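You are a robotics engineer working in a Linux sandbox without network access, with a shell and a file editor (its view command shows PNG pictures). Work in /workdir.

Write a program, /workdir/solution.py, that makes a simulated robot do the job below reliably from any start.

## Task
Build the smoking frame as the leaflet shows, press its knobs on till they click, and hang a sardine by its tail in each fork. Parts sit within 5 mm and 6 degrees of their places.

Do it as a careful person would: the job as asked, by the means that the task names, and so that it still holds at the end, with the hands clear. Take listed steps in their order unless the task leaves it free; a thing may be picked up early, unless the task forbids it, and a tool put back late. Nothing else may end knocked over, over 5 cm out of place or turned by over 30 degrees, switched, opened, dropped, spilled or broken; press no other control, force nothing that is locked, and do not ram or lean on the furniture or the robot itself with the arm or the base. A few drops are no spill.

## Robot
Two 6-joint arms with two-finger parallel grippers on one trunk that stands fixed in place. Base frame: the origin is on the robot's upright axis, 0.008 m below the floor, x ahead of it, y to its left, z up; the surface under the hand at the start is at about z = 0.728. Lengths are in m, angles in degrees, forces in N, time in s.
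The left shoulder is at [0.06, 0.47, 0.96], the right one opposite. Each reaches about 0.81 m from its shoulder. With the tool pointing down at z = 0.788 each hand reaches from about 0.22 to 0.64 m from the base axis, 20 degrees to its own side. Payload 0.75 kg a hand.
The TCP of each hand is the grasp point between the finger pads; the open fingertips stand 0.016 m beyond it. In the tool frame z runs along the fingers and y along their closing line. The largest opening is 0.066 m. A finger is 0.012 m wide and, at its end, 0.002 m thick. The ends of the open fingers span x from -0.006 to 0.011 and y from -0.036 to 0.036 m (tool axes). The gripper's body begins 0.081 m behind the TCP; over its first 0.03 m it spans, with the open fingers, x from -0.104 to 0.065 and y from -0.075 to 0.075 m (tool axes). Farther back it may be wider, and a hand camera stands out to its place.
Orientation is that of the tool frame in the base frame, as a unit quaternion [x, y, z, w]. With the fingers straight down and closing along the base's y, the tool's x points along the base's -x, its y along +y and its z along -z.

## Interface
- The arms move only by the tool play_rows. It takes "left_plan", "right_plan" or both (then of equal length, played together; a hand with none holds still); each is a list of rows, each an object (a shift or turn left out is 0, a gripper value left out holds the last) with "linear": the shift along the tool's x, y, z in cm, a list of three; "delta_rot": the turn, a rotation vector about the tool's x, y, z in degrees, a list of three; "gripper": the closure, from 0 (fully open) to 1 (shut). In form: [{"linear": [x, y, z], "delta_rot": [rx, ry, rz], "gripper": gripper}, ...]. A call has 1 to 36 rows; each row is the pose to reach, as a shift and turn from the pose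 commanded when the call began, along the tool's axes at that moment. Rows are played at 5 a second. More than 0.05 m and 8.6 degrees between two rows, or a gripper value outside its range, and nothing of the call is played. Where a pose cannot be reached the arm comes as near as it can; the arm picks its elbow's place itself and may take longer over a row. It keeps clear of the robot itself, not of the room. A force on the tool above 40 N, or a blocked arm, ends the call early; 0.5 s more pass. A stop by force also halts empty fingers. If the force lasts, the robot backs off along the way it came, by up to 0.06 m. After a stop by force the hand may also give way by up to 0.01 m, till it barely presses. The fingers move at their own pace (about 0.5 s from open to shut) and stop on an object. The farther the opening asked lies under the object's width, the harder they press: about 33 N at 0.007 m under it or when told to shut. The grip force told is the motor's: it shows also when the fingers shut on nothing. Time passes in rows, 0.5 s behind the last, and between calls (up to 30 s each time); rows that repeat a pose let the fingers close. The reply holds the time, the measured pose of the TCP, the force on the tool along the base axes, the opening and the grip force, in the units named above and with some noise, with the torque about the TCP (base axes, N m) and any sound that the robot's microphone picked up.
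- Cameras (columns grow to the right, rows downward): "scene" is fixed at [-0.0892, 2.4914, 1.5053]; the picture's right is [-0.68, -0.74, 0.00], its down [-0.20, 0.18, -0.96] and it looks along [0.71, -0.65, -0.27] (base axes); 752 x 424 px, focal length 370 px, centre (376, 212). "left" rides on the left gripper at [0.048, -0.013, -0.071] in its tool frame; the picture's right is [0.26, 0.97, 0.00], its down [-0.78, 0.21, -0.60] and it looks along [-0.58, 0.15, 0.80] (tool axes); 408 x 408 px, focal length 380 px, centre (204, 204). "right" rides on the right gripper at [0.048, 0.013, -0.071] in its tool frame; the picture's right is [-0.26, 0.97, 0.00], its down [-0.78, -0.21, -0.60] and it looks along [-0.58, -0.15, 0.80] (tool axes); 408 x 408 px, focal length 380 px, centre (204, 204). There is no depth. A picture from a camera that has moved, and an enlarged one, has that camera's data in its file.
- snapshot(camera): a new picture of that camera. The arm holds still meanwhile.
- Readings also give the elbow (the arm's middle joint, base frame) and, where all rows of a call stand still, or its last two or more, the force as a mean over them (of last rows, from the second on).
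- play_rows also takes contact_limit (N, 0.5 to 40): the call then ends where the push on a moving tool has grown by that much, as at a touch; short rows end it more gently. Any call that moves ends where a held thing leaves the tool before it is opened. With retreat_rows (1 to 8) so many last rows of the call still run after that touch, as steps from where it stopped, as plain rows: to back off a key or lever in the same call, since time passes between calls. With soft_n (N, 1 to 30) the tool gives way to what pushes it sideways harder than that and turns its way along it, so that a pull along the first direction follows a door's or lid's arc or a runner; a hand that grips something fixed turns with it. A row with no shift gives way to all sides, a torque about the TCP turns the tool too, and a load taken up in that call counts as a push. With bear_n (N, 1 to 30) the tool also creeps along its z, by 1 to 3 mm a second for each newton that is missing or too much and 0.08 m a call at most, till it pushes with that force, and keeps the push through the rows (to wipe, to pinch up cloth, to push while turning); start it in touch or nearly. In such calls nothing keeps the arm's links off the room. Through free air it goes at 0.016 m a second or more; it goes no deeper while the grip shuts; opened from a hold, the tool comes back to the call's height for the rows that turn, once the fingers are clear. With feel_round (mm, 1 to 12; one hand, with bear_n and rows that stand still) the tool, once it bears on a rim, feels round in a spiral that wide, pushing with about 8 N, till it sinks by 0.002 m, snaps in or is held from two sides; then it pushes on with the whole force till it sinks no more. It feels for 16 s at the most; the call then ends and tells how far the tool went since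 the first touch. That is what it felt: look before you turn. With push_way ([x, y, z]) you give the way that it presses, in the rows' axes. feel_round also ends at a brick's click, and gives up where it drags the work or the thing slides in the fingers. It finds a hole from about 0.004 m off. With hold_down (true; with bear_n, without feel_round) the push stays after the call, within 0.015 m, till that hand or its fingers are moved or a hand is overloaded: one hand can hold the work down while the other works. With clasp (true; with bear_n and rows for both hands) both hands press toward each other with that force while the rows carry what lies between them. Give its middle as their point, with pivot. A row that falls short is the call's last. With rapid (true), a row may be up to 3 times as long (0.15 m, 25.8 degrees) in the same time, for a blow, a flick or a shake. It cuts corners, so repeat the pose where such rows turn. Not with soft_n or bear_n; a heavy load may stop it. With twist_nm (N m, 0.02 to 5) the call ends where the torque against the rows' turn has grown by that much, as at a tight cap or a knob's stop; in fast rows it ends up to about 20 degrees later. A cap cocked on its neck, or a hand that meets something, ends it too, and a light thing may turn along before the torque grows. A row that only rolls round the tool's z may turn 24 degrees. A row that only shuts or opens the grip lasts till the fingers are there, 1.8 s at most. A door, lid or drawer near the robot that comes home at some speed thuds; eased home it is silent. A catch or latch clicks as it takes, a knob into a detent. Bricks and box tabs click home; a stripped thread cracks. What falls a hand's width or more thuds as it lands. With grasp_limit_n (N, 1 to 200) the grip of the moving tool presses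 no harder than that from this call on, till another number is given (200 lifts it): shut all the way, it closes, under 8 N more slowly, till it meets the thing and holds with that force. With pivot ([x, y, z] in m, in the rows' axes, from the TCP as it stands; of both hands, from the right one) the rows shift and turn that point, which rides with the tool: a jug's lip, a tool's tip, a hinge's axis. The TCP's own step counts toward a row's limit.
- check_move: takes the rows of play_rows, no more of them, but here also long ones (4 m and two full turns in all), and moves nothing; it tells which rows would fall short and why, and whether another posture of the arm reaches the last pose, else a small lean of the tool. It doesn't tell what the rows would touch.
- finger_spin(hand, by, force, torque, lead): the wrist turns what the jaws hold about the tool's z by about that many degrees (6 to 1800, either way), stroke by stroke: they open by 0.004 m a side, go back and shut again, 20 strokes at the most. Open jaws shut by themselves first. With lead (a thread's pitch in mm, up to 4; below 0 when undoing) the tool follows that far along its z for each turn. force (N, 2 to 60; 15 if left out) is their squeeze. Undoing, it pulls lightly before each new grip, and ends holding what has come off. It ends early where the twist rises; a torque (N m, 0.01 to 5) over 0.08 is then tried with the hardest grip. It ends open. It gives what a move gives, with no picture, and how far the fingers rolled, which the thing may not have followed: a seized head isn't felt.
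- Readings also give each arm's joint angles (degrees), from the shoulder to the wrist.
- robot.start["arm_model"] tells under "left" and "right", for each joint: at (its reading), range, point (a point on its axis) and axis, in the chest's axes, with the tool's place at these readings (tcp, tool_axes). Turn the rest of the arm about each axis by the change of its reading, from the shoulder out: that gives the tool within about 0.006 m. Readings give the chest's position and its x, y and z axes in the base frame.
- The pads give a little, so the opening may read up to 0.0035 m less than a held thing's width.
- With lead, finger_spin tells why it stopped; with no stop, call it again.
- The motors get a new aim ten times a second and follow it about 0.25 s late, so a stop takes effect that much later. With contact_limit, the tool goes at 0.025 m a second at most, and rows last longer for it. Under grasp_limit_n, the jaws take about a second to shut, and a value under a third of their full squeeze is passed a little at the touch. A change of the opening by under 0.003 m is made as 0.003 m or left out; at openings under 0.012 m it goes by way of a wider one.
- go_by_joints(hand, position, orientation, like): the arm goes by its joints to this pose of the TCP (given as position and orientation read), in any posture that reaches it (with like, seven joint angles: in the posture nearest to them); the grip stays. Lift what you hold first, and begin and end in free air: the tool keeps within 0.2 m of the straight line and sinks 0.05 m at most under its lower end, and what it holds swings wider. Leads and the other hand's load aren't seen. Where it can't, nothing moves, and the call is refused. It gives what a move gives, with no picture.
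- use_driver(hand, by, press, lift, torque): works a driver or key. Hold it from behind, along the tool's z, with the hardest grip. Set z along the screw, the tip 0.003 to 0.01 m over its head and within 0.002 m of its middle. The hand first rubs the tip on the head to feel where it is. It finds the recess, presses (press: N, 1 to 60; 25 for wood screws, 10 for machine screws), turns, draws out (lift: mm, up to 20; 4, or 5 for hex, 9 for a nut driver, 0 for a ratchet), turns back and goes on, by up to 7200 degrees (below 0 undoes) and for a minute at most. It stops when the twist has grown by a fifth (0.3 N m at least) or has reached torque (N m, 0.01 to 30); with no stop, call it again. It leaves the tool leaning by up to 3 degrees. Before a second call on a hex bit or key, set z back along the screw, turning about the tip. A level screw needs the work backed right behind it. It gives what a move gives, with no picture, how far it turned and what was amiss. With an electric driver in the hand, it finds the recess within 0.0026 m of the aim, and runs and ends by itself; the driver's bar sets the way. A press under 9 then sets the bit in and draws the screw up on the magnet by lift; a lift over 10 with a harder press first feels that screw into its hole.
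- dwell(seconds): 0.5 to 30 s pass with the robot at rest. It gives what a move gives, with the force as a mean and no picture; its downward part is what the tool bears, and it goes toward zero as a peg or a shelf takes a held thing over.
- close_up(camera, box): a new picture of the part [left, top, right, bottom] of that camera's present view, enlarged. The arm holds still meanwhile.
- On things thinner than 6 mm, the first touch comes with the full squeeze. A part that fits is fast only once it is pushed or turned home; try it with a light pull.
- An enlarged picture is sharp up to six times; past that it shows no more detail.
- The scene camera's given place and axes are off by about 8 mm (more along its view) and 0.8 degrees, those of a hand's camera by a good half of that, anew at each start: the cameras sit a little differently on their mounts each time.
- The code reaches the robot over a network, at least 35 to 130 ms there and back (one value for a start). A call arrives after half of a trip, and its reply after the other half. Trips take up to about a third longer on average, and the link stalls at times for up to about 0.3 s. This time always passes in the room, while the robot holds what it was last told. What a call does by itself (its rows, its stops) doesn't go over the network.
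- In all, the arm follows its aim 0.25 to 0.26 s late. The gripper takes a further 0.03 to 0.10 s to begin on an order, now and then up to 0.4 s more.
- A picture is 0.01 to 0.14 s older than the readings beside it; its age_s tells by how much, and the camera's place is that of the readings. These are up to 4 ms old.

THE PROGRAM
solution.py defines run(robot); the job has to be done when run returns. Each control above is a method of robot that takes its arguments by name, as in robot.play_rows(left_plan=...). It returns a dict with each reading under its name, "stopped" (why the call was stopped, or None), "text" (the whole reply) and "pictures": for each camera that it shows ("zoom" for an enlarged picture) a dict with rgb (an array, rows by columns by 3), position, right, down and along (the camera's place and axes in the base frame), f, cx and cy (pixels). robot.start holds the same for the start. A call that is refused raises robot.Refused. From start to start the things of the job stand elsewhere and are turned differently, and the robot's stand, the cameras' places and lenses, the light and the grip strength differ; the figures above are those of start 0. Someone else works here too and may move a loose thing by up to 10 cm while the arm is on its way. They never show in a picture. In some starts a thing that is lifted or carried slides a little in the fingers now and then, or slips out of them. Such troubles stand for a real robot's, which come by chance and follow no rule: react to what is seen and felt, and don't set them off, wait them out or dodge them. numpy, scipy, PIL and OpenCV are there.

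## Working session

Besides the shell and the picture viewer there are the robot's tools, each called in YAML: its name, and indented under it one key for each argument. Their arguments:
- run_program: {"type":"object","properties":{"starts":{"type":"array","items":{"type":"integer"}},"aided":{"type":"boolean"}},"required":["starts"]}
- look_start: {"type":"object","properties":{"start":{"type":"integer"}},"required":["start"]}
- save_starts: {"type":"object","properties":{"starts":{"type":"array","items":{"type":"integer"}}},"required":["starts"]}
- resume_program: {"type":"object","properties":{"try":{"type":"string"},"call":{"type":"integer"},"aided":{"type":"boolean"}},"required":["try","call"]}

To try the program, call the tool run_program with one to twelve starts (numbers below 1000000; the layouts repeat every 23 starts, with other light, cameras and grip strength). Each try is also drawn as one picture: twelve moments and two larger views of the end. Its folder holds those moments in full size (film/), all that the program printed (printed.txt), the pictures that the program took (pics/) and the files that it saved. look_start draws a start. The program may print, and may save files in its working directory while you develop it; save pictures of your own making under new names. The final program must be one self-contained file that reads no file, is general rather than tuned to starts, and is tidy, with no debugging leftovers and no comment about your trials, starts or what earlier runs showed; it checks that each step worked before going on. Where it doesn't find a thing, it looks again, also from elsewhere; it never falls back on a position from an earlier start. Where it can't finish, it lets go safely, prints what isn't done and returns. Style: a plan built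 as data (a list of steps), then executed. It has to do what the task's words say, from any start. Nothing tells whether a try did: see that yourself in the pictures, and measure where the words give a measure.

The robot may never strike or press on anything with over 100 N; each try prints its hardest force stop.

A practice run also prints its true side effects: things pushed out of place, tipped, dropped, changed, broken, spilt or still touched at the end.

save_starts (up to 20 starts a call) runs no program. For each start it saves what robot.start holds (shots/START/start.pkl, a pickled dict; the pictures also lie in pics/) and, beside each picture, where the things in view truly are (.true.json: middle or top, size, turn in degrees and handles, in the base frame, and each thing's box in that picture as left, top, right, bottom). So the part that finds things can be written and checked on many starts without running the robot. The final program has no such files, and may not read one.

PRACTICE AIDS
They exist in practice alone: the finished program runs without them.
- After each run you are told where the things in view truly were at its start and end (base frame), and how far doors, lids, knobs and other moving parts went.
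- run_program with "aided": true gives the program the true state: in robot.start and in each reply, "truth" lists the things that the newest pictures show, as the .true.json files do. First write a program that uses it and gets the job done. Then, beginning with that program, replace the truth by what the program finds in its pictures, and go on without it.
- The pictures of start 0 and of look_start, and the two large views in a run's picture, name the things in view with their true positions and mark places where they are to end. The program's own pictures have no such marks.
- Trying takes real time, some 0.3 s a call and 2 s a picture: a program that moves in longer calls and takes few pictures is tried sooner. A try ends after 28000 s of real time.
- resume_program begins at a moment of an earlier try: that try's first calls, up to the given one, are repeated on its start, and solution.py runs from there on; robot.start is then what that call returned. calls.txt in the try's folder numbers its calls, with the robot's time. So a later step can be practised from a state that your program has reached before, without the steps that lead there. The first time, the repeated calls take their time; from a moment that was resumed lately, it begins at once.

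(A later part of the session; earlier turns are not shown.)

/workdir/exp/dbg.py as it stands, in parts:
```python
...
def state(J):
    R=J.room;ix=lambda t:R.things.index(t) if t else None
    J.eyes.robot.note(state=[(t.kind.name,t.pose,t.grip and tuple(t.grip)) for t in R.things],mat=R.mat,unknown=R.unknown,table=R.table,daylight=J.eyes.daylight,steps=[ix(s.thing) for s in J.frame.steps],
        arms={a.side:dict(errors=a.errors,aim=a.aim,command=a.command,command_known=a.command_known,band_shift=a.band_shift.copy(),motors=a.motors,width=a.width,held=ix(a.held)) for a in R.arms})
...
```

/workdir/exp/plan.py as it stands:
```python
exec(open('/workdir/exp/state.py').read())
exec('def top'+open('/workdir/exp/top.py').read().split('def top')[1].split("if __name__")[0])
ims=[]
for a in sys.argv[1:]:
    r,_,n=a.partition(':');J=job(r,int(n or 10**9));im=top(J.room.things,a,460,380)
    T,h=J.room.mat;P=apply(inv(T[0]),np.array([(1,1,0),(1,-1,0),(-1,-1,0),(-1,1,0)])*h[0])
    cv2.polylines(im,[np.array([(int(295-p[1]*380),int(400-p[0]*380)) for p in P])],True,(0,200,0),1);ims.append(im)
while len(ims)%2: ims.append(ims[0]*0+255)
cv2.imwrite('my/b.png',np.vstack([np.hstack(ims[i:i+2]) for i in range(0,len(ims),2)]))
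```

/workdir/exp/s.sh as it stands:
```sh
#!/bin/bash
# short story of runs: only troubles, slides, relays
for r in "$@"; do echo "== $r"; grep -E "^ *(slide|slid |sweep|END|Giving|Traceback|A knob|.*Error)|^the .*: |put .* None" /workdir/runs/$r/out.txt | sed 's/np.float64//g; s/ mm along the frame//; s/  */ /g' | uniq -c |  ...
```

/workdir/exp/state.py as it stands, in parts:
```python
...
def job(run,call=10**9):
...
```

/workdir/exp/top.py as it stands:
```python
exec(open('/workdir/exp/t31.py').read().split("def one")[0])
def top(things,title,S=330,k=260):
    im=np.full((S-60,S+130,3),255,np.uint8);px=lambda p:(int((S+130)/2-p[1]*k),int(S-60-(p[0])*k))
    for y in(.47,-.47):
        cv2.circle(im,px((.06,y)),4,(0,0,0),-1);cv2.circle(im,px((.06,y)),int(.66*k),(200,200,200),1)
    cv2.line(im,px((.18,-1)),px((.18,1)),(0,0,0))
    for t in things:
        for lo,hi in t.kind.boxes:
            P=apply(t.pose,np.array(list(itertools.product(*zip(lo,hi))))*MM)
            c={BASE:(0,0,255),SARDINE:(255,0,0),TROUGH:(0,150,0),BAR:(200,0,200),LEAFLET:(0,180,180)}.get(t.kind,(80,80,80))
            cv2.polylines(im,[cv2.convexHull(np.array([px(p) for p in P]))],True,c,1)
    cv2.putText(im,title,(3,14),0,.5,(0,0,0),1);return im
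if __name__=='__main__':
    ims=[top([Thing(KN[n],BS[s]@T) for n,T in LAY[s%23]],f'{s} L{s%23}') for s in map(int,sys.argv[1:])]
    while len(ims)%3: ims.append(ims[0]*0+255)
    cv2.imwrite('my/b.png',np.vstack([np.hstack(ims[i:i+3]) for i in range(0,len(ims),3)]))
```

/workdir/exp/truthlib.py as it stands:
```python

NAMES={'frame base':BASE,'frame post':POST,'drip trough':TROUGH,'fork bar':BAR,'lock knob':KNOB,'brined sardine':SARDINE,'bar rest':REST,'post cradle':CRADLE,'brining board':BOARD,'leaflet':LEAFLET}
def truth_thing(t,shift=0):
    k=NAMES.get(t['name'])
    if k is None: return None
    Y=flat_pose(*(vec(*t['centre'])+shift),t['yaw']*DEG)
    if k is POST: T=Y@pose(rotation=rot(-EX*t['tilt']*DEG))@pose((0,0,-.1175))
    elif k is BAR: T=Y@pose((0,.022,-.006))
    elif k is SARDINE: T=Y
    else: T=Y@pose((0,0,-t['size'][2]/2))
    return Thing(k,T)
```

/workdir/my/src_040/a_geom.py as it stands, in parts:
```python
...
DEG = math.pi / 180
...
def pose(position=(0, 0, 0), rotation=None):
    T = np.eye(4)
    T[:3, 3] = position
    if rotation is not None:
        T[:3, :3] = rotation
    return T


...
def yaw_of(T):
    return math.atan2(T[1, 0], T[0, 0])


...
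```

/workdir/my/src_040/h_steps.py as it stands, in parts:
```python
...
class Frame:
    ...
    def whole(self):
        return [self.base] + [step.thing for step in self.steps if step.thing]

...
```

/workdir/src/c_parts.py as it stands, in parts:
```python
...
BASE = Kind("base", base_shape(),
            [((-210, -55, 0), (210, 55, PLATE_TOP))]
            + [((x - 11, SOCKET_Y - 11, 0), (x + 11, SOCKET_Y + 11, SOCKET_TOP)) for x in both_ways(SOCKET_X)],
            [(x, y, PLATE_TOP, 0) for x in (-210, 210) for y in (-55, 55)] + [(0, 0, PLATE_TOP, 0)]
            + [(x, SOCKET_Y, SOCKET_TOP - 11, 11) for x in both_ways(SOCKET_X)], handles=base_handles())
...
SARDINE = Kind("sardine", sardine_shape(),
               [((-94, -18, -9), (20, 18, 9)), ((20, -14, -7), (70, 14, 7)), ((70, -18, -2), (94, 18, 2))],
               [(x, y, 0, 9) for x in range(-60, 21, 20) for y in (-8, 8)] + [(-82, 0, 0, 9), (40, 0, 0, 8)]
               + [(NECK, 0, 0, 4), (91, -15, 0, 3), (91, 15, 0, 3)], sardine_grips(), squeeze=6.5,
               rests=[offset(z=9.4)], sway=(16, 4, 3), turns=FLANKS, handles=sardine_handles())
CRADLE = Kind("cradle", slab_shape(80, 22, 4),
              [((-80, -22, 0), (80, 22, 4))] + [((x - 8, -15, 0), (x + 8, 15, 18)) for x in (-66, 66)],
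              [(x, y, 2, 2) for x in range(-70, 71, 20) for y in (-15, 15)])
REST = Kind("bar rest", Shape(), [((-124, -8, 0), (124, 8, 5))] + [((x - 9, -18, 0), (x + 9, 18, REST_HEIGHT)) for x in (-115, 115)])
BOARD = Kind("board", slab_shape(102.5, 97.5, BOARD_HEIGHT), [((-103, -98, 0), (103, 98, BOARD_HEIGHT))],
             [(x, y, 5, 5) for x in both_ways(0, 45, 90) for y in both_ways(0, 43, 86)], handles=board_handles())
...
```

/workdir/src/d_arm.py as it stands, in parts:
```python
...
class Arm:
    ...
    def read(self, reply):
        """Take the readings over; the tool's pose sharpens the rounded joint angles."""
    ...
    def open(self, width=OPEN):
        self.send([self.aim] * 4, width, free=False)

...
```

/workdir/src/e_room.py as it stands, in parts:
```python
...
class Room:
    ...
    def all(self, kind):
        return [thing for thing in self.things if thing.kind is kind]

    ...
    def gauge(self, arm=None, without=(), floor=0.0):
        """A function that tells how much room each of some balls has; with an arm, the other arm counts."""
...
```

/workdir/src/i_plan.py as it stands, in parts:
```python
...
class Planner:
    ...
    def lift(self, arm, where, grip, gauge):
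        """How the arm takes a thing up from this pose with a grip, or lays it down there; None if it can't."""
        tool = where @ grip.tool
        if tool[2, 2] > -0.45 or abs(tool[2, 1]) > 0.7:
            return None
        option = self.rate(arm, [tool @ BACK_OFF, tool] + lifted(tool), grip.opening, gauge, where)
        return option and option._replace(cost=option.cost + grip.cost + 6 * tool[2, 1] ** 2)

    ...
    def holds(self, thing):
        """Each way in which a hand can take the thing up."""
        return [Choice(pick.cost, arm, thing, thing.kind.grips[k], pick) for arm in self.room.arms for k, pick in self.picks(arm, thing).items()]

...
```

```bash
cd /workdir; cat src/j_work.py
```

```text
# ---------------------------------------------------------------------------
# Doing the steps
# ---------------------------------------------------------------------------

class Job:
    TRIES = 14
    LOOKS = (0.5, 0), (0.44, 0.3), (0.36, 0.8)   # for each look, the score that counts as seen and how much wider it is

    def __init__(self, robot):
        self.eyes = Finder(robot)
        self.room = self.eyes.room
        self.planner = Planner(self.room)
        self.frame = Frame()
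        self.lost = []
        self.errand, self.fumbles = None, 0   # the choice by which the held thing was taken, and how often it was offered up

    def reach(self, choice):
        """Bring the fingers to a thing, after a last look at it; returns the tool's pose there."""
        arm, thing, grip = choice.arm, choice.thing, choice.grip
        self.eyes.park(self.room.other(arm))
        self.eyes.travel(arm, choice.pick.postures[0])
        built_in = thing in self.frame.whole()
        start, local = (inv(thing.pose) @ arm.kin.forward(q) for q in choice.pick.postures[:2])
        fit = self.eyes.measure([arm.snapshot()], thing, pose((thing.pose @ local)[:3, 3]), (3, 3, 0.7, 0, 0, 1.5), keep=built_in)
        if norm(fit.x[:3]) > (10 if built_in else 7) * MM:
            raise Lost(thing) if built_in or fit.score < 0.6 else Trouble("it lies elsewhere")
        tool = arm.kin.within_reach(fit.pose @ local)
        near, arm.way_out = between(tool, fit.pose @ start, 1 / 3), [fit.pose @ start]
        arm.line(near, grip=grip.opening)
        arm.settle(near, frame=tool[:3, :3])
        arm.line(tool, step=0.005)
        arm.settle(tool, (1.5, 1, 1), (1.5, 1.5, 1.5), frame=tool[:3, :3], tries=2)
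        return tool

    def gather(self, arm, grip, tool):
        """Narrow the fingers on a sardine by stages, while their tips come down to where it lies."""
        widths = np.linspace(grip.opening, grip.width + 5 * MM, 4)
        for wider, width in zip(widths, [*widths[1:], widths[-1]]):
            sink = min(self.room.headroom(tool, wider), self.room.headroom(tool, width), 12 * MM) + (-MM if wider > width else MM)
            arm.line(shifted(tool, -sink * EZ), grip=width, free=False, grasp_limit_n=SARDINE.squeeze)

    def slide(self, choice, parts):
        """Draw some joined parts over the table."""
        arm, grip = choice.arm, choice.grip
        print('  slide', arm.side, choice.thing.kind.name, round(choice.cost, 1), (grip.tool[:3, 3] / MM).round(), np.arcsin(grip.tool[2, :2]) / DEG, (choice.pick.postures[1] / DEG).round(), 'call', self.eyes.robot.n)  # DEBUG
        tool = self.reach(choice)
        if choice.thing.kind is SARDINE:
            self.gather(arm, grip, tool)
        self.lost.append(parts[0])
        arm.shut(choice.thing.kind.squeeze)
        before = arm.tool
        if arm.width > 0.4 * grip.width - MM:
            arm.haul([before @ T for T in choice.pick.way])
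        change = flat_pose(*arm.tool[:2, 3], 0, yaw_of(arm.tool @ inv(before))) @ flat_pose(*-before[:2, 3], 0, 0)
        for part in parts:
            part.pose = change @ part.pose
        print('  slid', parts[0].pose[:3, 3], yaw_of(parts[0].pose) / DEG)  # DEBUG
        arm.way_out = [arm.tool @ BACK_OFF]
        arm.open(grip.opening)
        arm.withdraw()

    def stirred(self, thing):
        """What may move when a thing is pushed."""
        return [board for board in self.room.all(BOARD) if norm(board.middle - thing.middle) < 0.3] + [thing]

    def push(self, choice, force):
        """Move a thing over the table with the fingertips, which bear down with this force meanwhile."""
        arm, thing = choice.arm, choice.thing
        print('  slide PUSH', arm.side, thing.kind.name, round(choice.cost, 1), (choice.grip.tool[:3, 3] / MM).round(), (choice.pick.postures[1] / DEG).round(), 'call', self.eyes.robot.n)  # DEBUG
        tool = self.reach(choice)
        self.lost += self.stirred(thing)
        arm.stroke([tool @ T for T in choice.pick.way], FINGERTIP, force)
        thing.pose = shifted(thing.pose, (arm.tool - tool)[:3, 3] * (1, 1, 0))
        arm.way_out = [shifted(arm.tool, 0.05 * EZ)]
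        arm.withdraw()

    def draw(self, choice):
        """Slide a loose thing as planned, or as a closer look at it suggests."""
        if self.eyes.inspect(choice.thing) < 0.42:
            raise Lost(choice.thing)
        choice = self.planner.draw_nearer([choice.thing]) or choice
        if choice.grip.width:
            self.slide(choice, [choice.thing])
        else:
            self.push(choice, 4)

    def tidy(self, step):
        """Push back a board that a sardine took along."""
        if step.tries < 5 and (choice := cheapest(map(self.planner.shove, self.room.all(BOARD)))):
            self.push(choice, 0)
        else:
            step.done = True

    def take(self, choice):
        """Grip a thing and lift it."""
        arm, thing = choice.arm, choice.thing
        tool = self.reach(choice)
        arm.held, thing.grip, self.errand, self.fumbles = thing, choice.grip, choice, 0
        arm.shut(thing.kind.squeeze)
        arm.check_hold()
        arm.line(*lifted(tool))
        arm.way_out = []

    def rake(self, thing):
        """Draw a thing nearer with a post, and put the post back; False if that can't be done."""
        choice = self.planner.rake(thing)
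        if choice:
            arm = choice.arm
            print('  slide RAKE', arm.side, thing.kind.name, round(choice.cost, 1), [T[:3, 3].round(3) for T in choice.put.way], 'call', self.eyes.robot.n)  # DEBUG
            self.take(choice)
            self.eyes.travel(arm, choice.put.postures[0])
            self.lost += self.stirred(thing)
            arm.line(*choice.put.way, step=0.005, free=False)
            self.set_down(arm, choice.pick)
        return bool(choice)

    def clear(self, step):
        """Lay aside a thing that bars the base's way, or that the posts would bar the way to."""
        if arm := self.room.holder():
            self.set_down(arm, self.planner.aside(self.errand, self.frame) or self.errand.pick)
        things = self.planner.hemmed_in(self.frame) if step.tries < 8 else []
        remote = [thing for thing in things if thing.kind is TROUGH or self.room.remoteness(thing.home[:3, 3]) > 0.765]
        holds = (cheapest(self.planner.holds(thing)) for thing in things)
        if hold := next((hold for hold in holds if hold and self.planner.aside(hold, self.frame)), None):
            self.take(hold)
        elif drag := self.planner.draw_nearer(remote):
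            self.draw(drag)
        elif not any(map(self.rake, remote)):
            step.done = True

    def awkward(self, steps, choice):
        """Whether the frame should stand elsewhere for these steps, while it can still be slid."""
        if steps[0].kind is POST:
            return self.frame.end_on()
        if steps[0].kind is BAR and not self.frame.faces_away():
            return not choice or choice.cost > 6
        return not self.frame.parts(SARDINE) and not all(any(cost < 6.5 for cost, _, _ in self.planner.puts(step)) for step in steps)

    def fetch(self, step):
        """Take up a thing for the step or, where the hands don't reach, slide it or the frame nearer."""
        planner, frame = self.planner, self.frame
        steps = [other for other in frame.steps if other.kind is step.kind and not other.thing]
        things = [thing for thing in self.room.all(step.kind) if thing not in frame.whole()]
        if not things:
            self.eyes.complete()
            raise Missing(f"no {step.kind.name} was at hand")
        pairs = planner.match(steps, things)
        handiest, _, choice = next((pair for pair in pairs if pair[2] or pair[0].urgent()), pairs[0])
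        step.x, handiest.x = handiest.x, step.x
        if step.tries < 5 and self.awkward(steps, choice) and (drag := planner.bring_round(frame)):
            self.slide(drag, frame.whole())
            return
        if not choice:
            choice = planner.roundabout(step, [thing for _, thing, _ in pairs], math.inf)
        elif choice.put.cost > 4 + 2 * step.tries:
            choice = planner.roundabout(step, [choice.thing], choice.put.cost - 2) or choice
        if choice:
            self.take(choice)
        elif drag := planner.draw_nearer(things):
            self.draw(drag)
        elif not frame.parts(SARDINE) and (drag := planner.bring_round(frame)):
            self.slide(drag, frame.whole())
        else:
            raise Trouble("no hand can bring it")

    def compare(self, watcher, step, thing, expected, sigma):
        """Measure a thing against its place; expected() tells its likely pose and the frame of sigma."""
        used = []
        for least, widening in self.LOOKS:
            spots = [spot + widening * (spot - spot.mean(0)) for spot in step.spots(thing)]
            pictures = self.eyes.photograph(watcher, [thing] + step.mates(), spots, step.rises, used)
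            measure = functools.partial(self.eyes.measure, pictures, least=least)
            used += pictures
            try:
                step.sight_place(measure)
                thing.pose, frame = expected()
                return measure(thing, frame, sigma)
            except Lost as lost:
                missing = lost.thing
        raise Lost(missing)

    def observe(self, arm, step):
        """Let the other hand's camera find how the held thing stands to its place."""
        arm.check_hold()
        thing = arm.held
        thing.pose = arm.tool @ inv(thing.grip.tool)
        self.compare(self.room.other(arm), step, thing, lambda: (thing.pose, arm.tool @ offset(z=10)), step.slip)
        thing.grip = thing.grip._replace(tool=inv(thing.pose) @ arm.tool)

    @staticmethod
    def feel_toward(arm, start, end):
        """Go on in short stages; False if something stands in the way."""
        stages = math.ceil(gap(start, end)[0] / 0.011)
        for k in range(stages):
            goal = between(start, end, (k + 1) / stages)
            arm.line(goal, step=0.0025, free=False)
            lag = (goal - arm.tool)[:3, 3] @ unit((end - start)[:3, 3])
            print('   lag', round(lag / MM, 1), ((goal - arm.tool)[:3, 3] / MM).round(1), arm.force)  # DEBUG
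            if lag > 5 * MM:
                return False
        return True

    def put(self, arm, step, option):
        """Bring the held thing into its place."""
        thing, way = arm.held, option.way
        tools = functools.partial(step.tools, thing=thing)
        self.eyes.travel(arm, option.postures[0])
        arm.bound_for = option.postures
        self.observe(arm, step)
        if np.any(vec(*gap(arm.tool, tools(way.path)[0])) > (15 * MM, 10 * DEG)):
            raise Trouble("it has shifted in the hand")
        entry = tools(way.entry)
        if entry:
            for tool in entry + tools(way.core)[:1]:
                arm.line(tool)
                arm.way_out.insert(0, tool)
            self.observe(arm, step)
        for _ in range(4):
            hover, gate, end = tools(way.core)
            distance, angle = gap(arm.tool, hover)
            print('  hover off', round(distance / MM, 1), round(angle / DEG, 1))  # DEBUG
            if distance < 8 * MM and angle < 6 * DEG:
                arm.way_out = [gate, hover] + entry[::-1]
                arm.line(hover, gate, step=0.004)
                arm.settle(gate, step.slack, step.twist_slack, apply(inv(thing.grip.tool), vec(*step.tip) * MM), step.place()[:3, :3])
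                if self.feel_toward(arm, gate, end):
                    self.observe(arm, step)
                    miss = norm(thing.point(*step.tip) - apply(step.place() @ way.core[-1], vec(*step.tip) * MM))
                    print('  end off', round(miss / MM, 1), vec(*gap(arm.tool, tools(way.core)[-1])) / (MM, DEG))  # DEBUG
                    if miss < 6 * MM:
                        break
                arm.line(gate, free=False)
            arm.line(hover)
            arm.way_out = entry[::-1]
            self.observe(arm, step)
        else:
            raise Trouble("it does not go in")
        if way.close:
            arm.line(*tools(way.close), step=0.003, turn=2 * DEG, free=False)

    def let_go(self, arm):
        thing = arm.held
        thing.pose = arm.tool @ inv(thing.grip.tool)
        arm.open(thing.grip.opening)
        arm.held, arm.bound_for, arm.way_out = None, [], [arm.tool @ BACK_OFF]
        arm.withdraw()

    def set_down(self, arm, option):
        """Lay the held thing on the mat."""
        tool = option.way @ arm.held.grip.tool
        self.eyes.travel(arm, option.postures[-1])
        arm.way_out = lifted(tool)
        arm.line(lifted(tool)[0], shifted(tool, 11 * MM * EZ))
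        self.feel_toward(arm, shifted(tool, 11 * MM * EZ), shifted(tool, MM * EZ))
        self.let_go(arm)

    def confirm(self, step):
        """Look whether a thing that was let go sits in its place."""
        thing = step.thing

        def expected():
            seat = step.seat(thing)
            return seat, pose(apply(seat, vec(*step.tip) * MM), step.place()[:3, :3])
        try:
            miss = self.compare(step.watcher, step, thing, expected, step.play).x[:6] / np.repeat((MM, DEG), 3)
        except Lost as lost:
            if lost.thing is not thing:
                raise
            self.eyes.relocate(thing)
            step.thing = None
            raise Trouble("it has fallen") from None
        print('  sits', miss.round(1))  # DEBUG
        if np.any(np.abs(miss) > step.allowed):
            step.thing = None
            raise Trouble("it sits askew")
        if step.kind is SARDINE and miss[1] < -5:
            if step.redone < 2 and self.hang_deeper(step):
                return
            thing.pose = step.seat(thing)
        step.done = True

    def hang_deeper(self, step):
        """Grip a sardine that hangs far out on its fork again and carry it inward; False if the hand can't."""
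        arm, sardine = self.room.other(step.watcher), step.thing
        step.redone += 1
        option, tool = self.planner.putting(arm, step)(sardine.grip), sardine.pose @ sardine.grip.tool
        approach = option and self.planner.rate(arm, [tool @ BACK_OFF, tool], sardine.grip.opening, self.room.gauge(without=[sardine]))
        if approach:
            tool = self.reach(Choice(0, arm, sardine, sardine.grip, approach))
            arm.held = sardine
            with contextlib.suppress(Trouble):
                arm.shut(SARDINE.squeeze)
                arm.line(shifted(tool, 2 * MM * EZ), *step.tools(option.way.close, sardine), step=0.003, free=False)
            self.let_go(arm)
        return bool(approach)

    def attempt(self, step):
        """Take up a thing for the step and put it in its place or, if that hand can't, hand it over."""
        if not self.room.holder():
            self.fetch(step)
        arm = self.room.holder()
        if not arm:
            return
        thing = arm.held
        self.eyes.park(self.room.other(arm))
        option = self.errand.put and self.planner.putting(arm, step)(thing.grip)
        print('  put', step.x, arm.side, option and (round(option.cost, 1), (option.postures[-2] / DEG).round()), 'call', self.eyes.robot.n)  # DEBUG
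        self.fumbles += 1
        if option and self.fumbles % 3:
            self.put(arm, step, option)
            step.thing, step.watcher = thing, self.room.other(arm)
            self.let_go(arm)
            self.frame.reopen(Review)
        else:
            relay = self.planner.relay(step, [self.errand._replace(grip=thing.grip)])
            self.set_down(arm, relay[1] if relay else self.errand.pick)

    def bring(self, step):
        if not step.thing:
            self.attempt(step)
        if step.thing:
            self.confirm(step)

    def press(self, step):
        """Press a knob on with the fingertips till it clicks; one that has clicked before may still be fast."""
        choice = self.planner.pressing(self.frame.part(KNOB, step.x))
        arm, point = choice.arm, apply(inv(choice.grip.tool), (KNOB_HEIGHT + 6) * MM * EZ)
        print('  press', arm.side, round(choice.cost, 1), (choice.pick.postures[1] / DEG).round())  # DEBUG
        above = self.reach(choice)
        arm.way_out.insert(0, above)
        touching = shifted(above, -8 * MM * EZ)
        arm.line(touching, step=0.003, free=False)
        step.force = arm.press(touching, point, step.force + 9 if step.force else 60) or step.force
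        arm.withdraw()
        if not step.force:
            raise Trouble("it did not click")
        step.done = True

    def review(self, step):
        """Have each sardine looked at once more, since hanging one may upset another."""
        self.frame.reopen(HangSardine)
        step.done = True

    def recover(self):
        """Draw the hands back into free air, and find again what has moved or fallen."""
        for arm in self.room.arms:
            arm.bound_for = []
            if arm.held and not arm.holds():
                self.lost.append(arm.held)
                self.let_go(arm)
            arm.withdraw()
        while self.lost:
            thing = self.lost[0]
            if thing in self.frame.whole():
                group = self.frame.group([self.frame.base] + self.frame.parts(TROUGH))
                group.members = self.frame.whole()
                self.eyes.relocate(group)
                self.frame.move(group.pose, group.members)
            elif not any(arm.held is thing for arm in self.room.arms):
                self.eyes.relocate(thing)
            self.lost = [other for other in self.lost if other is not thing]

    def build(self):
        self.frame.base = self.eyes.survey()
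        while self.frame.open_steps():
            step = self.frame.open_steps()[0]
            if step.tries >= self.TRIES:
                raise Trouble(f"{step} keeps failing")
            self.planner.whim = 0.7 * max(step.tries - 1, 0)
            step.tries += 0.5
            print(step, 'try', step.tries, 'call', self.eyes.robot.n)  # DEBUG
            try:
                self.recover()
                getattr(self, step.action)(step)
            except Trouble as trouble:
                print(f"{step}: {trouble}")
                step.tries += self.TRIES / 3 if isinstance(trouble, Missing) else 0.5
                if isinstance(trouble, Lost):
                    self.lost.append(trouble.thing.members[0])
            if step.done:
                step.tries = 0
            if not self.room.holder() and any([arm.hear("pop") for arm in self.room.arms]):
                print("A knob has come loose")
                self.frame.reopen(SetKnob, PressKnob)

    def clear_hands(self):
        """Put back what is still held, and take both hands away."""
        for arm in sorted(self.room.arms, key=lambda arm: bool(arm.held)):
            with contextlib.suppress(Trouble):
                arm.withdraw()
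                if arm.held:
                    self.set_down(arm, self.errand.pick)
            with contextlib.suppress(Trouble):
                self.eyes.park(arm)


def run(robot):
    job = Job(robot)
    try:
        job.build()
    except Trouble as trouble:
        print(f"Giving up: {trouble}")
    job.clear_hands()
    for step in job.frame.open_steps():
        print(f"Not done: {step}")
```

```bash
cd /workdir; cat exp/t79.py; cat exp/state.py; exp/s.sh 043_start81 2>&1 | tail -40
```

```text
exec(open('/workdir/exp/state.py').read())
for n in (870,1000,1040):
    J=job('043_start81',n);P=J.planner;R=J.room
    log,_=load('043_start81')
    t=[t for t in R.all(SARDINE) if t not in J.frame.whole()][0]
    st=[s for s in J.frame.steps if s.kind is SARDINE and not s.thing][0]
    H=P.holds(t);print(n,t.pose[:3,3].round(3),st.x,len(H),[say(h) for h in sorted(H,key=lambda h:h.cost)[:2]])
    U=P.puts(st);print(len(U),[(round(c,1),a.side,(g.tool[:3,3]/MM).round().tolist(),g.tool[:3,2].round(1).tolist()) for c,a,g in U[:30:2]])
    W=P.landings(t);g=R.gauge(without=[t]);t0=time.time()
    up=[w for w in W if any(P.lift(a,w,gr,g) for c,a,gr in U)]
    print(len(W),len(up),time.time()-t0,sorted([(*w[:2,3].round(2).tolist(),round(yaw_of(w)/DEG)) for w in up],key=lambda v:v[1])[:14])
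    print(P.relay(st,H) and 'relay ok' if H else None)
import os; os.environ['OMP_NUM_THREADS']='1';os.environ['OPENBLAS_NUM_THREADS']='1'
import sys; sys.path.insert(0,'/workdir')
from off import *
exec(open('/workdir/exp/truthlib.py').read())
KN={k.name:k for k in NAMES.values()}
def job(run,call=10**9):
    log,pics=load(run);J=Job(Fake(log,pics));R=J.room
    S=[e['kw'] for e in log if e['name']=='note' and 'state' in e['kw'] and e['n']<=call][-1]
    R.things=[Thing(KN[n],T) for n,T,g in S['state']];R.mat,R.unknown,R.table=S['mat'],S['unknown'],S['table']
    for t,(n,T,g) in zip(R.things,S['state']): t.grip=g and Grip(*g)
    for s,k in zip(J.frame.steps,S['steps']):
        if k is not None: s.thing=R.things[k];s.done=True
    J.frame.base=R.all(BASE)[0]
    for s in J.frame.steps:
        if s.thing:
            x=apply(inv(J.frame.base.pose),s.thing.middle)[0]/MM;o=min([o for o in J.frame.steps if o.kind is s.kind],key=lambda o:abs(o.x-x));s.x,o.x=o.x,s.x
    for a in R.arms:
        d=dict(S['arms'][a.side]);a.learn(d.pop('errors'));h=d.pop('held');a.__dict__.update(d);a.held=None if h is None else R.things[h]
    return J
def say(c):
    if not c: return None
    T=c.thing.pose@c.grip.tool
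    return f'{c.arm.side} {c.thing.kind.name} cost {c.cost:.1f} at {(c.grip.tool[:3,3]/MM).round()} skew {math.degrees(math.atan(-c.grip.tool[0,1]/(c.grip.tool[1,1]+1e-9))):.0f} lean/roll {(np.arcsin(T[2,:2])/DEG).round()} q {(c.pick.postures[1]/DEG).round()}'+(f' n {len(c.pick.way)}' if isinstance(c.pick.way,list) else '')
 put -87 right None call 557
 put 87 right None call 624
 slide PUSH left sardine 4.8 [-21. -13. 30.] [-7. 53. 66. -3. 25. 5.] call 684
 sweep 5 704
 sweep 5 714
 slide right sardine 10.2 [55. -1. 12.] [-48.3921 -6.4347] [ 20. 68. 51. -128. -21. 105.] call 769
 slid [ 0.6474 -0.2245 0.7368] -132.9869129310053
 sweep 5 817
 slide right sardine 2.3 [48. -1. 12.] [-13.96 -2.4092] [ 18. 59. 56. 10. 53. -36.] call 821
 slid [ 0.6429 -0.2505 0.7351] -130.94841269410085
 sweep 5 851
 slide right sardine 1.6 [-22. -1. 18.] [-28.9548 -2.5579] [ 16. 58. 60. 26. 39. -50.] call 855
 slid [ 0.6427 -0.2821 0.7352] -129.91071278860403
 sweep 5 884
 slide right sardine 1.9 [-22. -2. 11.] [-28.3377 -8.5663] [ 13. 59. 61. 28. 40. -55.] call 891
 slid [ 0.6139 -0.2728 0.7358] -130.22510794634724
 sweep 5 923
 slide right sardine 2.3 [45. -5. 11.] [ 1.0417 -22.7714] [ 16. 57. 59. 0. 64. -32.] call 927
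 slid [ 0.5892 -0.2789 0.7373] -131.64377333371823
 sweep 5 959
 slide right sardine 1.8 [-26. -2. 13.] [-13.6336 -9.1072] [ 21. 52. 69. -4. 42. -16.] call 966
 slid [ 0.6266 -0.2855 0.7351] -141.9978690645268
 sweep 5 1000
 slide right sardine 1.7 [-26. -0. 11.] [-13.9142 -1.8568] [ 16. 63. 48. 8. 56. -31.] call 1004
 slid [ 0.6073 -0.2715 0.7346] -137.1862443748647
 sweep 4 1032
 slide right sardine 1.9 [-23. 1. 18.] [-28.8709 2.2885] [ 17. 50. 77. 21. 26. -35.] call 1036
 slid [ 0.642 -0.2878 0.7347] -145.2433509203093
 sweep 5 1067
 slide right sardine 2.0 [-22. -0. 11.] [-28.8285 -2.3651] [ 15. 56. 67. 21. 31. -36.] call 1071
 slid [ 0.6735 -0.2888 0.7352] -144.41739270712176
 sweep 4 1101
 slide right sardine 2.4 [48. -1. 12.] [-13.6501 -5.3865] [ 13. 56. 63. 8. 48. -28.] call 1104
 slid [ 0.6562 -0.2622 0.7356] -144.20864762663092
 sweep 5 1134
 slide right sardine 2.5 [-22. -0. 10.] [-28.8493 -1.3803] [ 17. 60. 58. 17. 35. -31.] call 1138
 slid [ 0.6521 -0.2306 0.7357] -143.3221475035567
 sweep 4 1166
 put 145 right None call 1173
END 1295 cpu 463
```

```bash
cd /workdir; cat src/c_parts.py
```

```text
# ---------------------------------------------------------------------------
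# The kinds of things and the ways to grip them, in millimetres
# ---------------------------------------------------------------------------

SOCKET_X, SOCKET_Y, SOCKET_TOP, PLATE_TOP = 190.0, 32.0, 36.6, 7.0
SEAT_X, SEAT_Y = 86.0, -10.5
POST_LENGTH, COLLAR, BAR_HEIGHT, KNOB_HEIGHT, TROUGH_HEIGHT, BOARD_HEIGHT = 235.0, 210.0, 8.0, 31.0, 24.0, 10.0
REST_HEIGHT = 14.0
FORKS = (-145, -87, -29, 29, 87, 145)
NECK, FLATNESS = 63.4, 0.53
GIRTH = [(-93.5, 2), (-88, 6.7), (-78, 11.3), (-62, 15.1), (-44, 17.3), (-26, 17.7), (-8, 17.1),
         (12, 14.8), (32, 10.9), (48, 7.2), (NECK, 3.4)]
SPINS = [spin(EZ, a) for a in range(0, 360, 20)]
FLANKS = [np.eye(4), spin(EX, 180)]
CORNERS = ((1, 1), (-1, 1), (-1, -1), (1, -1))


def rounded(half_x, half_y, radius, z):
    return [(x * (half_x - radius) + radius * math.cos(a), y * (half_y - radius) + radius * math.sin(a), z)
            for k, (x, y) in enumerate(CORNERS) for a in (k + np.linspace(0, 1, 5)) * math.pi / 2]


def base_shape():
    """Origin under the plate's middle; x runs along it and the sockets stand on the +y side."""
    s = Shape()
    s.box((-209.4, -54.4, 0), (209.4, 54.4, PLATE_TOP))
    s.path([(x * 209.4, y * 54.4, PLATE_TOP) for x, y in CORNERS], closed=True)
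    for side in (1, -1):
        s.turned([(11, PLATE_TOP), (11, SOCKET_TOP), (7.4, SOCKET_TOP)], range(3), at=(side * SOCKET_X, SOCKET_Y))
        rim = [[(side * SEAT_X + x * half_x, SEAT_Y + y * half_y, PLATE_TOP + rise) for x, y in CORNERS]
               for half_x, half_y, rise in ((82, 29.2, 0), (83.8, 30.8, 6), (83.8, 30.8, 0))]
        for loop in rim:
            s.path(loop, closed=True)
        for k in range(4):
            s.solid([loop[j] for loop in rim for j in (k - 1, k)])
    return s


def post_shape():
    """Origin under the foot; z runs up to the pin."""
    s = Shape()
    s.turned([(4.9, 0), (6, 1.7), (6, COLLAR - 4), (10, COLLAR - 4), (10, COLLAR), (4, COLLAR),
              (4, POST_LENGTH - 4.4), (1.6, POST_LENGTH)], rings=(0, 3, 4, 7))
    return s


def knob_shape():
    """Origin under the hole; z runs up to the head."""
    s = Shape(dark=True)
    s.turned([(12, 0), (12, 18), (14, 21), (14, 27), (10, KNOB_HEIGHT)], rings=(0, 2, 3, 4))
    return s


def trough_shape():
    """Origin under its middle; x runs along it."""
    s = Shape()
    s.path(rounded(80, 27, 6, TROUGH_HEIGHT), closed=True)
    s.path(rounded(78.8, 25.8, 5, TROUGH_HEIGHT), closed=True)
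    s.solid(rounded(80, 27, 6, TROUGH_HEIGHT)[::2] + rounded(78, 25, 6, 0)[::2])
    return s


def bar_shape():
    """Origin under the middle of the line through the eyes; the forks point to -y."""
    s = Shape()
    s.box((-181, -8, 0), (181, 8, BAR_HEIGHT))
    for y, z in itertools.product((-8, 8), (0, BAR_HEIGHT)):
        s.path([(-181, y, z), (181, y, z)])
    for x in (-SOCKET_X, SOCKET_X):
        s.turned([(4.4, 0), (12, 0), (12, BAR_HEIGHT), (4.4, BAR_HEIGHT)], range(4), at=(x, 0))
    for x, side in itertools.product(FORKS, (1, -1)):
        s.cone((x + side * 7.4, -8, 4.5), (x + side * 7.4, -44, 8.3), 1.8, 1.8)
        s.cone((x + side * 7.4, -44, 8.3), (x + side * 12.8, -55, 9.6), 1.8, 1.8)
    return s


def sardine_shape():
    """Origin in its middle; x runs to the tail and z through its flanks."""
    s = Shape()
    for (a, radius_a), (b, radius_b) in zip(GIRTH, GIRTH[1:]):
        s.cone((a, 0, 0), (b, 0, 0), radius_a, radius_b, flat=FLATNESS)
    s.path([(NECK, 3.4, 0), (93.5, 17.3, 0), (80, 0, 0), (93.5, -17.3, 0), (NECK, -3.4, 0)])
    for side in (1, -1):
        s.solid([(x, side * y, z) for x, y in ((NECK, -3.4), (NECK, 3.4), (93.5, 17.3), (80, 0)) for z in (-0.1, 0.1)])
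    return s


def slab_shape(half_x, half_y, height):
    s = Shape()
    s.path([(x * half_x, y * half_y, height) for x, y in CORNERS], closed=True)
    return s


def finger_shape(side):
    """One finger in the tool's frame, with the gripper shut."""
    s = Shape()
    tip = np.array([(8.2, 1.5, 16), (8.2, 0, 16), (-1.9, 0, 16), (-1.9, 1.5, 16)]) * (1, side, 1)
    waist = np.array([(17.5, 24, -33), (17.5, 5, -33), (-19.8, 5, -33), (-19.8, 24, -33)]) * (1, side, 1)
    root = np.array([(x, y, z) for x in (29, -30) for y in (7.5, 28) for z in (-50, -66)]) * (1, side, 1)
    s.solid([tip, waist])
    s.solid(np.vstack([waist, root]))
    s.path([(tip[0] + waist[0]) / 2, tip[0], tip[1], tip[2], waist[2]])
    return s


def hand_shape():
    """The gripper without its fingers, in the tool's frame."""
    s = Shape()
    for low, high in (((-33, -76, -118), (30, 76, -81)), ((-22, -62, -81), (20, 62, -62)),
                      ((-104, -26, -150), (-55, 26, -84)), ((25, -28, -100), (66, 28, -66)),
                      ((-58, -40, -230), (40, 40, -118))):
        s.box(low, high)
    return s


Grip = collections.namedtuple("Grip", "tool width opening cost")
MAKESHIFT = 25   # the cost of a grip that only serves to fetch a thing nearer


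def grips(point, way, across, width, depth, leans, room=10, cost=0.0):
    """Grips on a point from a way that leans about the closing line; the tips pass it by depth."""
    return [Grip(pose(vec(*point) * MM, axes_zy(rot(across * lean * DEG) @ way, across * flip))
                 @ pose(vec(-2.5, 0, depth - 16) * MM),
                 width * MM, min(width + 2 * room, 66) * MM, cost + (lean / 45) ** 2)
            for lean in leans for flip in (1, -1)]


def both_ways(*values):
    return sorted({sign * value for value in values for sign in (1, -1)})


def post_grips():
    """About the middle; the shallow ones suit a hand that has to lean across a lying post."""
    return ([grip for T in SPINS for z, cost in ((120, 0), (145, 1), (90, 1.5))
             for grip in grips((0, 0, z), -T[:3, 0], T[:3, 1], 12, 7, both_ways(0, 15, 30, 42), room=7, cost=cost)]
            + [grip for T in (spin(EZ, 180 + lean) for lean in both_ways(30, 35, 40)) for z in (120, 95)
               for grip in grips((0, 0, z), -T[:3, 0], T[:3, 1], 12, 4.2, both_ways(0, 15, 30), room=4.5, cost=6 * abs(T[1, 0]))])


def knob_grips():
    return [grip for T in SPINS[:9] for z, leans in ((24, (0, 15, 30, 40, 50, 70, 90)), (19, (125,)))
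            for grip in grips((0, 0, z), -EZ, T[:3, 1], 28, 10, both_ways(*leans), room=8)]


def trough_grips():
    """Across the middle or, if nothing else is within reach, by an end's wall."""
    return ([grip for x in both_ways(0, 20, 40)
             for grip in grips((x, 0, 18), -EZ, EY, 54, 6, both_ways(0, 15, 30, 40, 48), cost=(x / 20) ** 2)]
            + [grip for x, y in itertools.product(both_ways(79.4), both_ways(0, 8))
               for grip in grips((x, y, 18), -EZ, EX, 1.2, 6, both_ways(35, 42, 50), cost=MAKESHIFT + abs(y) / 4)])


def bar_grips():
    """Across the bar's middle, or across the two prongs of a fork next to it."""
    found = grips((0, 0, 4), -EZ, EY, 16, 5, both_ways(0, 15, 30, 40), room=7)
    for x, (y, z) in itertools.product(FORKS[2:4], ((-19, 5.6), (-33, 7.1))):
        found += grips((x, y, z), -EZ, EX, 18.4, 6, both_ways(0, 15, 30, 42, 54), room=6, cost=(y / 20) ** 2)
    return found


def girth(x):
    return np.interp(x, *zip(*GIRTH))


def sardine_grips():
    return [grip for way in (EZ, -EZ) for x, cost in ((-20, 0), (-35, 0.5), (0, 1))
            for grip in grips((x, 0, 0), way, EY, 2 * girth(x), 5.5,
                              both_ways(0, 10, 20, 30, 42, 52), room=7, cost=cost)]


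def base_handles():
    """A socket, or the rim of a seat."""
    return ([grip for x, T in itertools.product(both_ways(SOCKET_X), SPINS[:9])
             for grip in grips((x, SOCKET_Y, 27), -EZ, T[:3, 1], 22, 8, both_ways(0, 20, 35, 50))]
            + [grip for x, y in itertools.product(both_ways(40, 80, 120, 150), both_ways(30.3))
               for grip in grips((x, SEAT_Y + y, 14), -EZ, EY, 1, 3, both_ways(30, 48), cost=2)])


def post_handles():
    """Just above the socket."""
    return [grip for T in SPINS for grip in grips((0, 0, 50), -T[:3, 0], T[:3, 1], 12, 7, (-30, -42), room=8)]


def trough_handles():
    """Across an end, or by an end's wall."""
    return [grip for side in (1, -1) for grip in grips((side * 68, 0, 18), -EZ, EY, 54, 6, both_ways(30, 42, 52))
            + grips((side * 79.4, 0, 21), -EZ, EX, 1.2, 6, both_ways(20, 32, 42))]


def sardine_handles():
    """By the head, the middle or the tail's root; a hand from askew behind an end turns the fish into line as it shuts."""
    found = []
    for (end, outward, cost), skew, roll in itertools.product(((-72, -1, 1), (-26, 0, 0), (48, 1, 1)), both_ways(0, 25, 42, 52), both_ways(0, 8, 16)):
        x, T = end * (1 - abs(skew) / 200), spin(EZ, skew) @ spin(EX, roll)
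        if outward or not skew:
            found += grips((x, 0, -4.5), -T[:3, 2], T[:3, 1], 2 * girth(x), 4, outward * vec(30, 42, 50) if skew else both_ways(0, 15, 30, 42, 50),
                           room=6 + abs(skew) / 2.5, cost=cost + (roll / 12) ** 2 + (skew / 40) ** 4)
    return found


def board_handles():
    """Beside the middle of an edge."""
    return [grip for k, half in enumerate((102.5, 97.5) * 2) for out, along, _ in [spin(EZ, 90 * k)[:3, :3].T]
            for grip in grips(out * (half + 17) + 4.5 * EZ, -EZ, along, 0, 0, both_ways(0, 15, 30), room=25)]


def knob_presses():
    """The shut fingers with their lowest corner a little above the head."""
    return [Grip(offset(z=KNOB_HEIGHT + 6) @ T @ spin(EY, 180 + lean) @ offset(5 * np.sign(lean) - 3.1, 0, -16), 0, 0, (lean / 35) ** 2)
            for T in SPINS for lean in both_ways(0, 15, 30, 45, 58)]


def beads(a, b, radius):
    """Balls along a line."""
    return [(*p, radius) for p in np.linspace(a, b, 2 + int(norm(vec(*a) - b) / max(1.5 * radius, 12)))]


class Kind:
    """Boxes cover a thing as an obstacle and balls as a load; squeeze is the grip it bears (N).

    Rests are the poses in which it lies on a flat top, and sway is how far it may be turned out of
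    them (degrees). Turns leave it as it was. Handles are grips by which it is drawn over the table.
    Rolls are the angles through which the fingers may turn it about its length as they shut.
    """

    def __init__(self, name, shape, boxes, balls=(), grips=(), squeeze=200,
                 rests=(np.eye(4),), sway=(0.5, 0.5, 3), turns=(np.eye(4),), handles=(), rolls=(0,)):
        self.name, self.shape, self.boxes, self.grips, self.squeeze = name, shape, boxes, grips, squeeze
        self.rests, self.sway, self.turns, self.handles, self.rolls = rests, sway, turns, handles, rolls
        self.balls = np.array(balls, float).reshape(-1, 4) * MM


BASE = Kind("base", base_shape(),
            [((-210, -55, 0), (210, 55, PLATE_TOP))]
            + [((x - 11, SOCKET_Y - 11, 0), (x + 11, SOCKET_Y + 11, SOCKET_TOP)) for x in both_ways(SOCKET_X)],
            [(x, y, PLATE_TOP, 0) for x in (-210, 210) for y in (-55, 55)] + [(0, 0, PLATE_TOP, 0)]
            + [(x, SOCKET_Y, SOCKET_TOP - 11, 11) for x in both_ways(SOCKET_X)], handles=base_handles())
POST = Kind("post", post_shape(),
            [((-6, -6, 0), (6, 6, POST_LENGTH)), ((-10, -10, COLLAR - 4), (10, 10, COLLAR))],
            beads((0, 0, 6), (0, 0, POST_LENGTH - 6), 6) + [(0, 0, COLLAR - 2, 10)], post_grips(),
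            rests=[offset(-POST_LENGTH / 2, 0, 8) @ spin(EY, 90)], sway=(2, 2, 0), turns=SPINS, handles=post_handles())
TROUGH = Kind("trough", trough_shape(), [((-80, -27, 0), (80, 27, TROUGH_HEIGHT))],
              beads((-69, -16, 12), (69, -16, 12), 13) + beads((-69, 16, 12), (69, 16, 12), 13), trough_grips(),
              sway=(2, 1, 3), turns=SPINS[::9], handles=trough_handles())
BAR = Kind("fork bar", bar_shape(),
           [((-202, -12, 0), (202, 12, BAR_HEIGHT))] + [((x - 14, -56, 2), (x + 14, 0, 11)) for x in FORKS],
           beads((-194, 0, 5), (194, 0, 5), 8) + [(x + d, -50, 8, 6) for x in FORKS for d in (-10, 10)], bar_grips(),
           sway=(5, 1, 2), rolls=both_ways(0, 7, 14))
KNOB = Kind("knob", knob_shape(), [((-14, -14, 0), (14, 14, KNOB_HEIGHT))],
            [(0, 0, 12, 14), (0, 0, 20, 15)], knob_grips(),
            rests=[np.eye(4), offset(-15, 0, 12) @ spin(EY, 84.6), offset(z=KNOB_HEIGHT) @ spin(EY, 180)],
            sway=(3, 1, 0), turns=SPINS)
SARDINE = Kind("sardine", sardine_shape(),
               [((-94, -18, -9), (20, 18, 9)), ((20, -14, -7), (70, 14, 7)), ((70, -18, -2), (94, 18, 2))],
               [(x, y, 0, 9) for x in range(-60, 21, 20) for y in (-8, 8)] + [(-82, 0, 0, 9), (40, 0, 0, 8)]
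               + [(NECK, 0, 0, 4), (91, -15, 0, 3), (91, 15, 0, 3)], sardine_grips(), squeeze=6.5,
               rests=[offset(z=9.4)], sway=(16, 4, 3), turns=FLANKS, handles=sardine_handles())
CRADLE = Kind("cradle", slab_shape(80, 22, 4),
              [((-80, -22, 0), (80, 22, 4))] + [((x - 8, -15, 0), (x + 8, 15, 18)) for x in (-66, 66)],
              [(x, y, 2, 2) for x in range(-70, 71, 20) for y in (-15, 15)])
REST = Kind("bar rest", Shape(), [((-124, -8, 0), (124, 8, 5))] + [((x - 9, -18, 0), (x + 9, 18, REST_HEIGHT)) for x in (-115, 115)])
BOARD = Kind("board", slab_shape(102.5, 97.5, BOARD_HEIGHT), [((-103, -98, 0), (103, 98, BOARD_HEIGHT))],
             [(x, y, 5, 5) for x in both_ways(0, 45, 90) for y in both_ways(0, 43, 86)], handles=board_handles())
LEAFLET = Kind("leaflet", Shape(), [((-225, 0.35 * z - 106, z), (225, 106 - 0.35 * z, z + 55)) for z in range(0, 270, 55)])

HAND = hand_shape()
FINGERTIP = vec(8.2, 0, 16) * MM   # its corner on the camera's side
FINGERS = {side: finger_shape(side) for side in (1, -1)}
FINGER_INSIDE = [(6.8, 0.3, 14.5), (-1, 0, 14.5), (3, 0, 14.5), (-4.5, 1.2, 4), (-10, 2.7, -11), (10, 4.5, 6), (13, 11.5, -9)]
FINGER_OUTSIDE = [(7.5, -1, 18), (-2.8, -1, 17), (3, -1, 17.5), (-7.8, 0.5, 4), (-13.3, 2, -11), (12, 7.5, 6), (15, 14.5, -9)]


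class Thing:
    def __init__(self, kind, where):
        self.kind, self.pose, self.home = kind, where, where
        self.grip, self.members = None, [self]

    def blocks(self):
        return [block(self.pose, low, high) for low, high in self.kind.boxes]

    def balls(self, where=None):
        balls = self.kind.balls
        return np.column_stack([apply(self.pose if where is None else where, balls[:, :3]), balls[:, 3]])

    def load(self):
        return self.balls(inv(self.grip.tool))

    def around(self, x, y, z, radius):
        """Points that span a ball about one of the thing's points, in millimetres."""
        return self.point(x, y, z) + np.vstack([np.eye(3), -np.eye(3)]) * radius * MM

    def extent(self, margin=15):
        """Points that span the whole thing."""
        corners = np.array(self.kind.boxes, float).reshape(-1, 3)
        return apply(self.pose, np.array(list(itertools.product(*zip(corners.min(0) - margin, corners.max(0) + margin)))) * MM)

    def covers(self, point):
        """Whether a point lies over the thing's first box."""
        low, high = vec(*self.kind.boxes[0])[:, :2] * MM
        local = apply(inv(self.pose), point)[:2]
        return np.all((low < local) & (local < high))

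    def point(self, x, y, z):
        return apply(self.pose, vec(x, y, z) * MM)

    @property
    def level(self):
        """Its pose, but for a sardine's tilt."""
        return flat_pose(*self.pose[:3, 3], yaw_of(self.pose)) if self.kind is SARDINE else self.pose

    @property
    def middle(self):
        return self.balls()[:, :3].mean(0)
```

```bash
cd /workdir; cat > exp/t80.py <<'E'
exec(open('/workdir/exp/state.py').read())
for n in (870,1000,1040,1170):
    J=job('043_start81',n);P=J.planner;R=J.room
    t=[t for t in R.all(SARDINE) if t not in J.frame.whole()][0]
    print(n,t.pose[:3,3].round(3),round(yaw_of(t.pose)/DEG),[(o.kind.name,o.pose[:2,3].round(2).tolist(),round(yaw_of(o.pose)/DEG)) for o in R.things if o.kind in (BASE,BOARD,CRADLE,REST)])
    arm=[a for a in R.arms if a.side=='right'][0]
    g=R.gauge(without=[t]); free=lambda b: np.ones(len(b))
    print(len(P.holds(t)), sum(bool(P.lift(arm,t.pose,gr,free)) for gr in SARDINE.grips))
    for o in R.things:
        if o is not t:
            k=sum(bool(P.lift(arm,t.pose,gr,R.gauge(without=[t,o]))) for gr in SARDINE.grips)
            if k: print('  without',o.kind.name,o.pose[:3,3].round(2),k)
E
python3 exp/t80.py 2>&1 | tail -40; python3 exp/plan.py 043_start81:1000 2>&1 | tail -3
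```

```text
870 [ 0.638 -0.254  0.736] -130 [('base', [0.61, 0.23], -96), ('board', [0.63, 0.58], 81), ('board', [0.54, -0.13], -98), ('cradle', [0.32, -0.09], 83), ('cradle', [0.4, 0.61], -90), ('bar rest', [0.39, 0.25], -94)]
0 20
1000 [ 0.632 -0.295  0.736] -137 [('base', [0.61, 0.23], -96), ('board', [0.63, 0.58], 81), ('board', [0.54, -0.13], -98), ('cradle', [0.32, -0.09], 83), ('cradle', [0.4, 0.61], -90), ('bar rest', [0.39, 0.25], -94)]
0 25
1040 [ 0.61  -0.279  0.736] -145 [('base', [0.61, 0.23], -96), ('board', [0.63, 0.58], 81), ('board', [0.54, -0.13], -98), ('cradle', [0.32, -0.09], 83), ('cradle', [0.4, 0.61], -90), ('bar rest', [0.39, 0.25], -94)]
0 28
1170 [ 0.654 -0.239  0.737] -125 [('base', [0.61, 0.23], -96), ('board', [0.63, 0.58], 81), ('board', [0.54, -0.13], -98), ('cradle', [0.32, -0.09], 83), ('cradle', [0.4, 0.61], -90), ('bar rest', [0.39, 0.25], -94)]
1 15
  without base [0.61 0.23 0.73] 1
  without leaflet [0.87 0.41 0.73] 1
  without board [0.63 0.58 0.73] 1
  without board [ 0.54 -0.13  0.73] 1
  without fork bar [0.64 0.23 0.95] 1
  without trough [0.61 0.32 0.73] 1
  without trough [0.59 0.15 0.73] 1
  without cradle [ 0.32 -0.09  0.73] 1
  without cradle [0.4  0.61 0.73] 1
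  without sardine [0.62 0.2  0.88] 1
  without sardine [0.63 0.32 0.88] 1
  without sardine [0.62 0.14 0.88] 1
  without sardine [0.64 0.37 0.88] 1
  without sardine [0.63 0.26 0.88] 1
  without post [0.62 0.04 0.74] 1
  without post [0.66 0.42 0.74] 1
  without knob [0.66 0.42 0.96] 1
  without knob [0.62 0.04 0.96] 1
  without bar rest [0.39 0.25 0.73] 1
```

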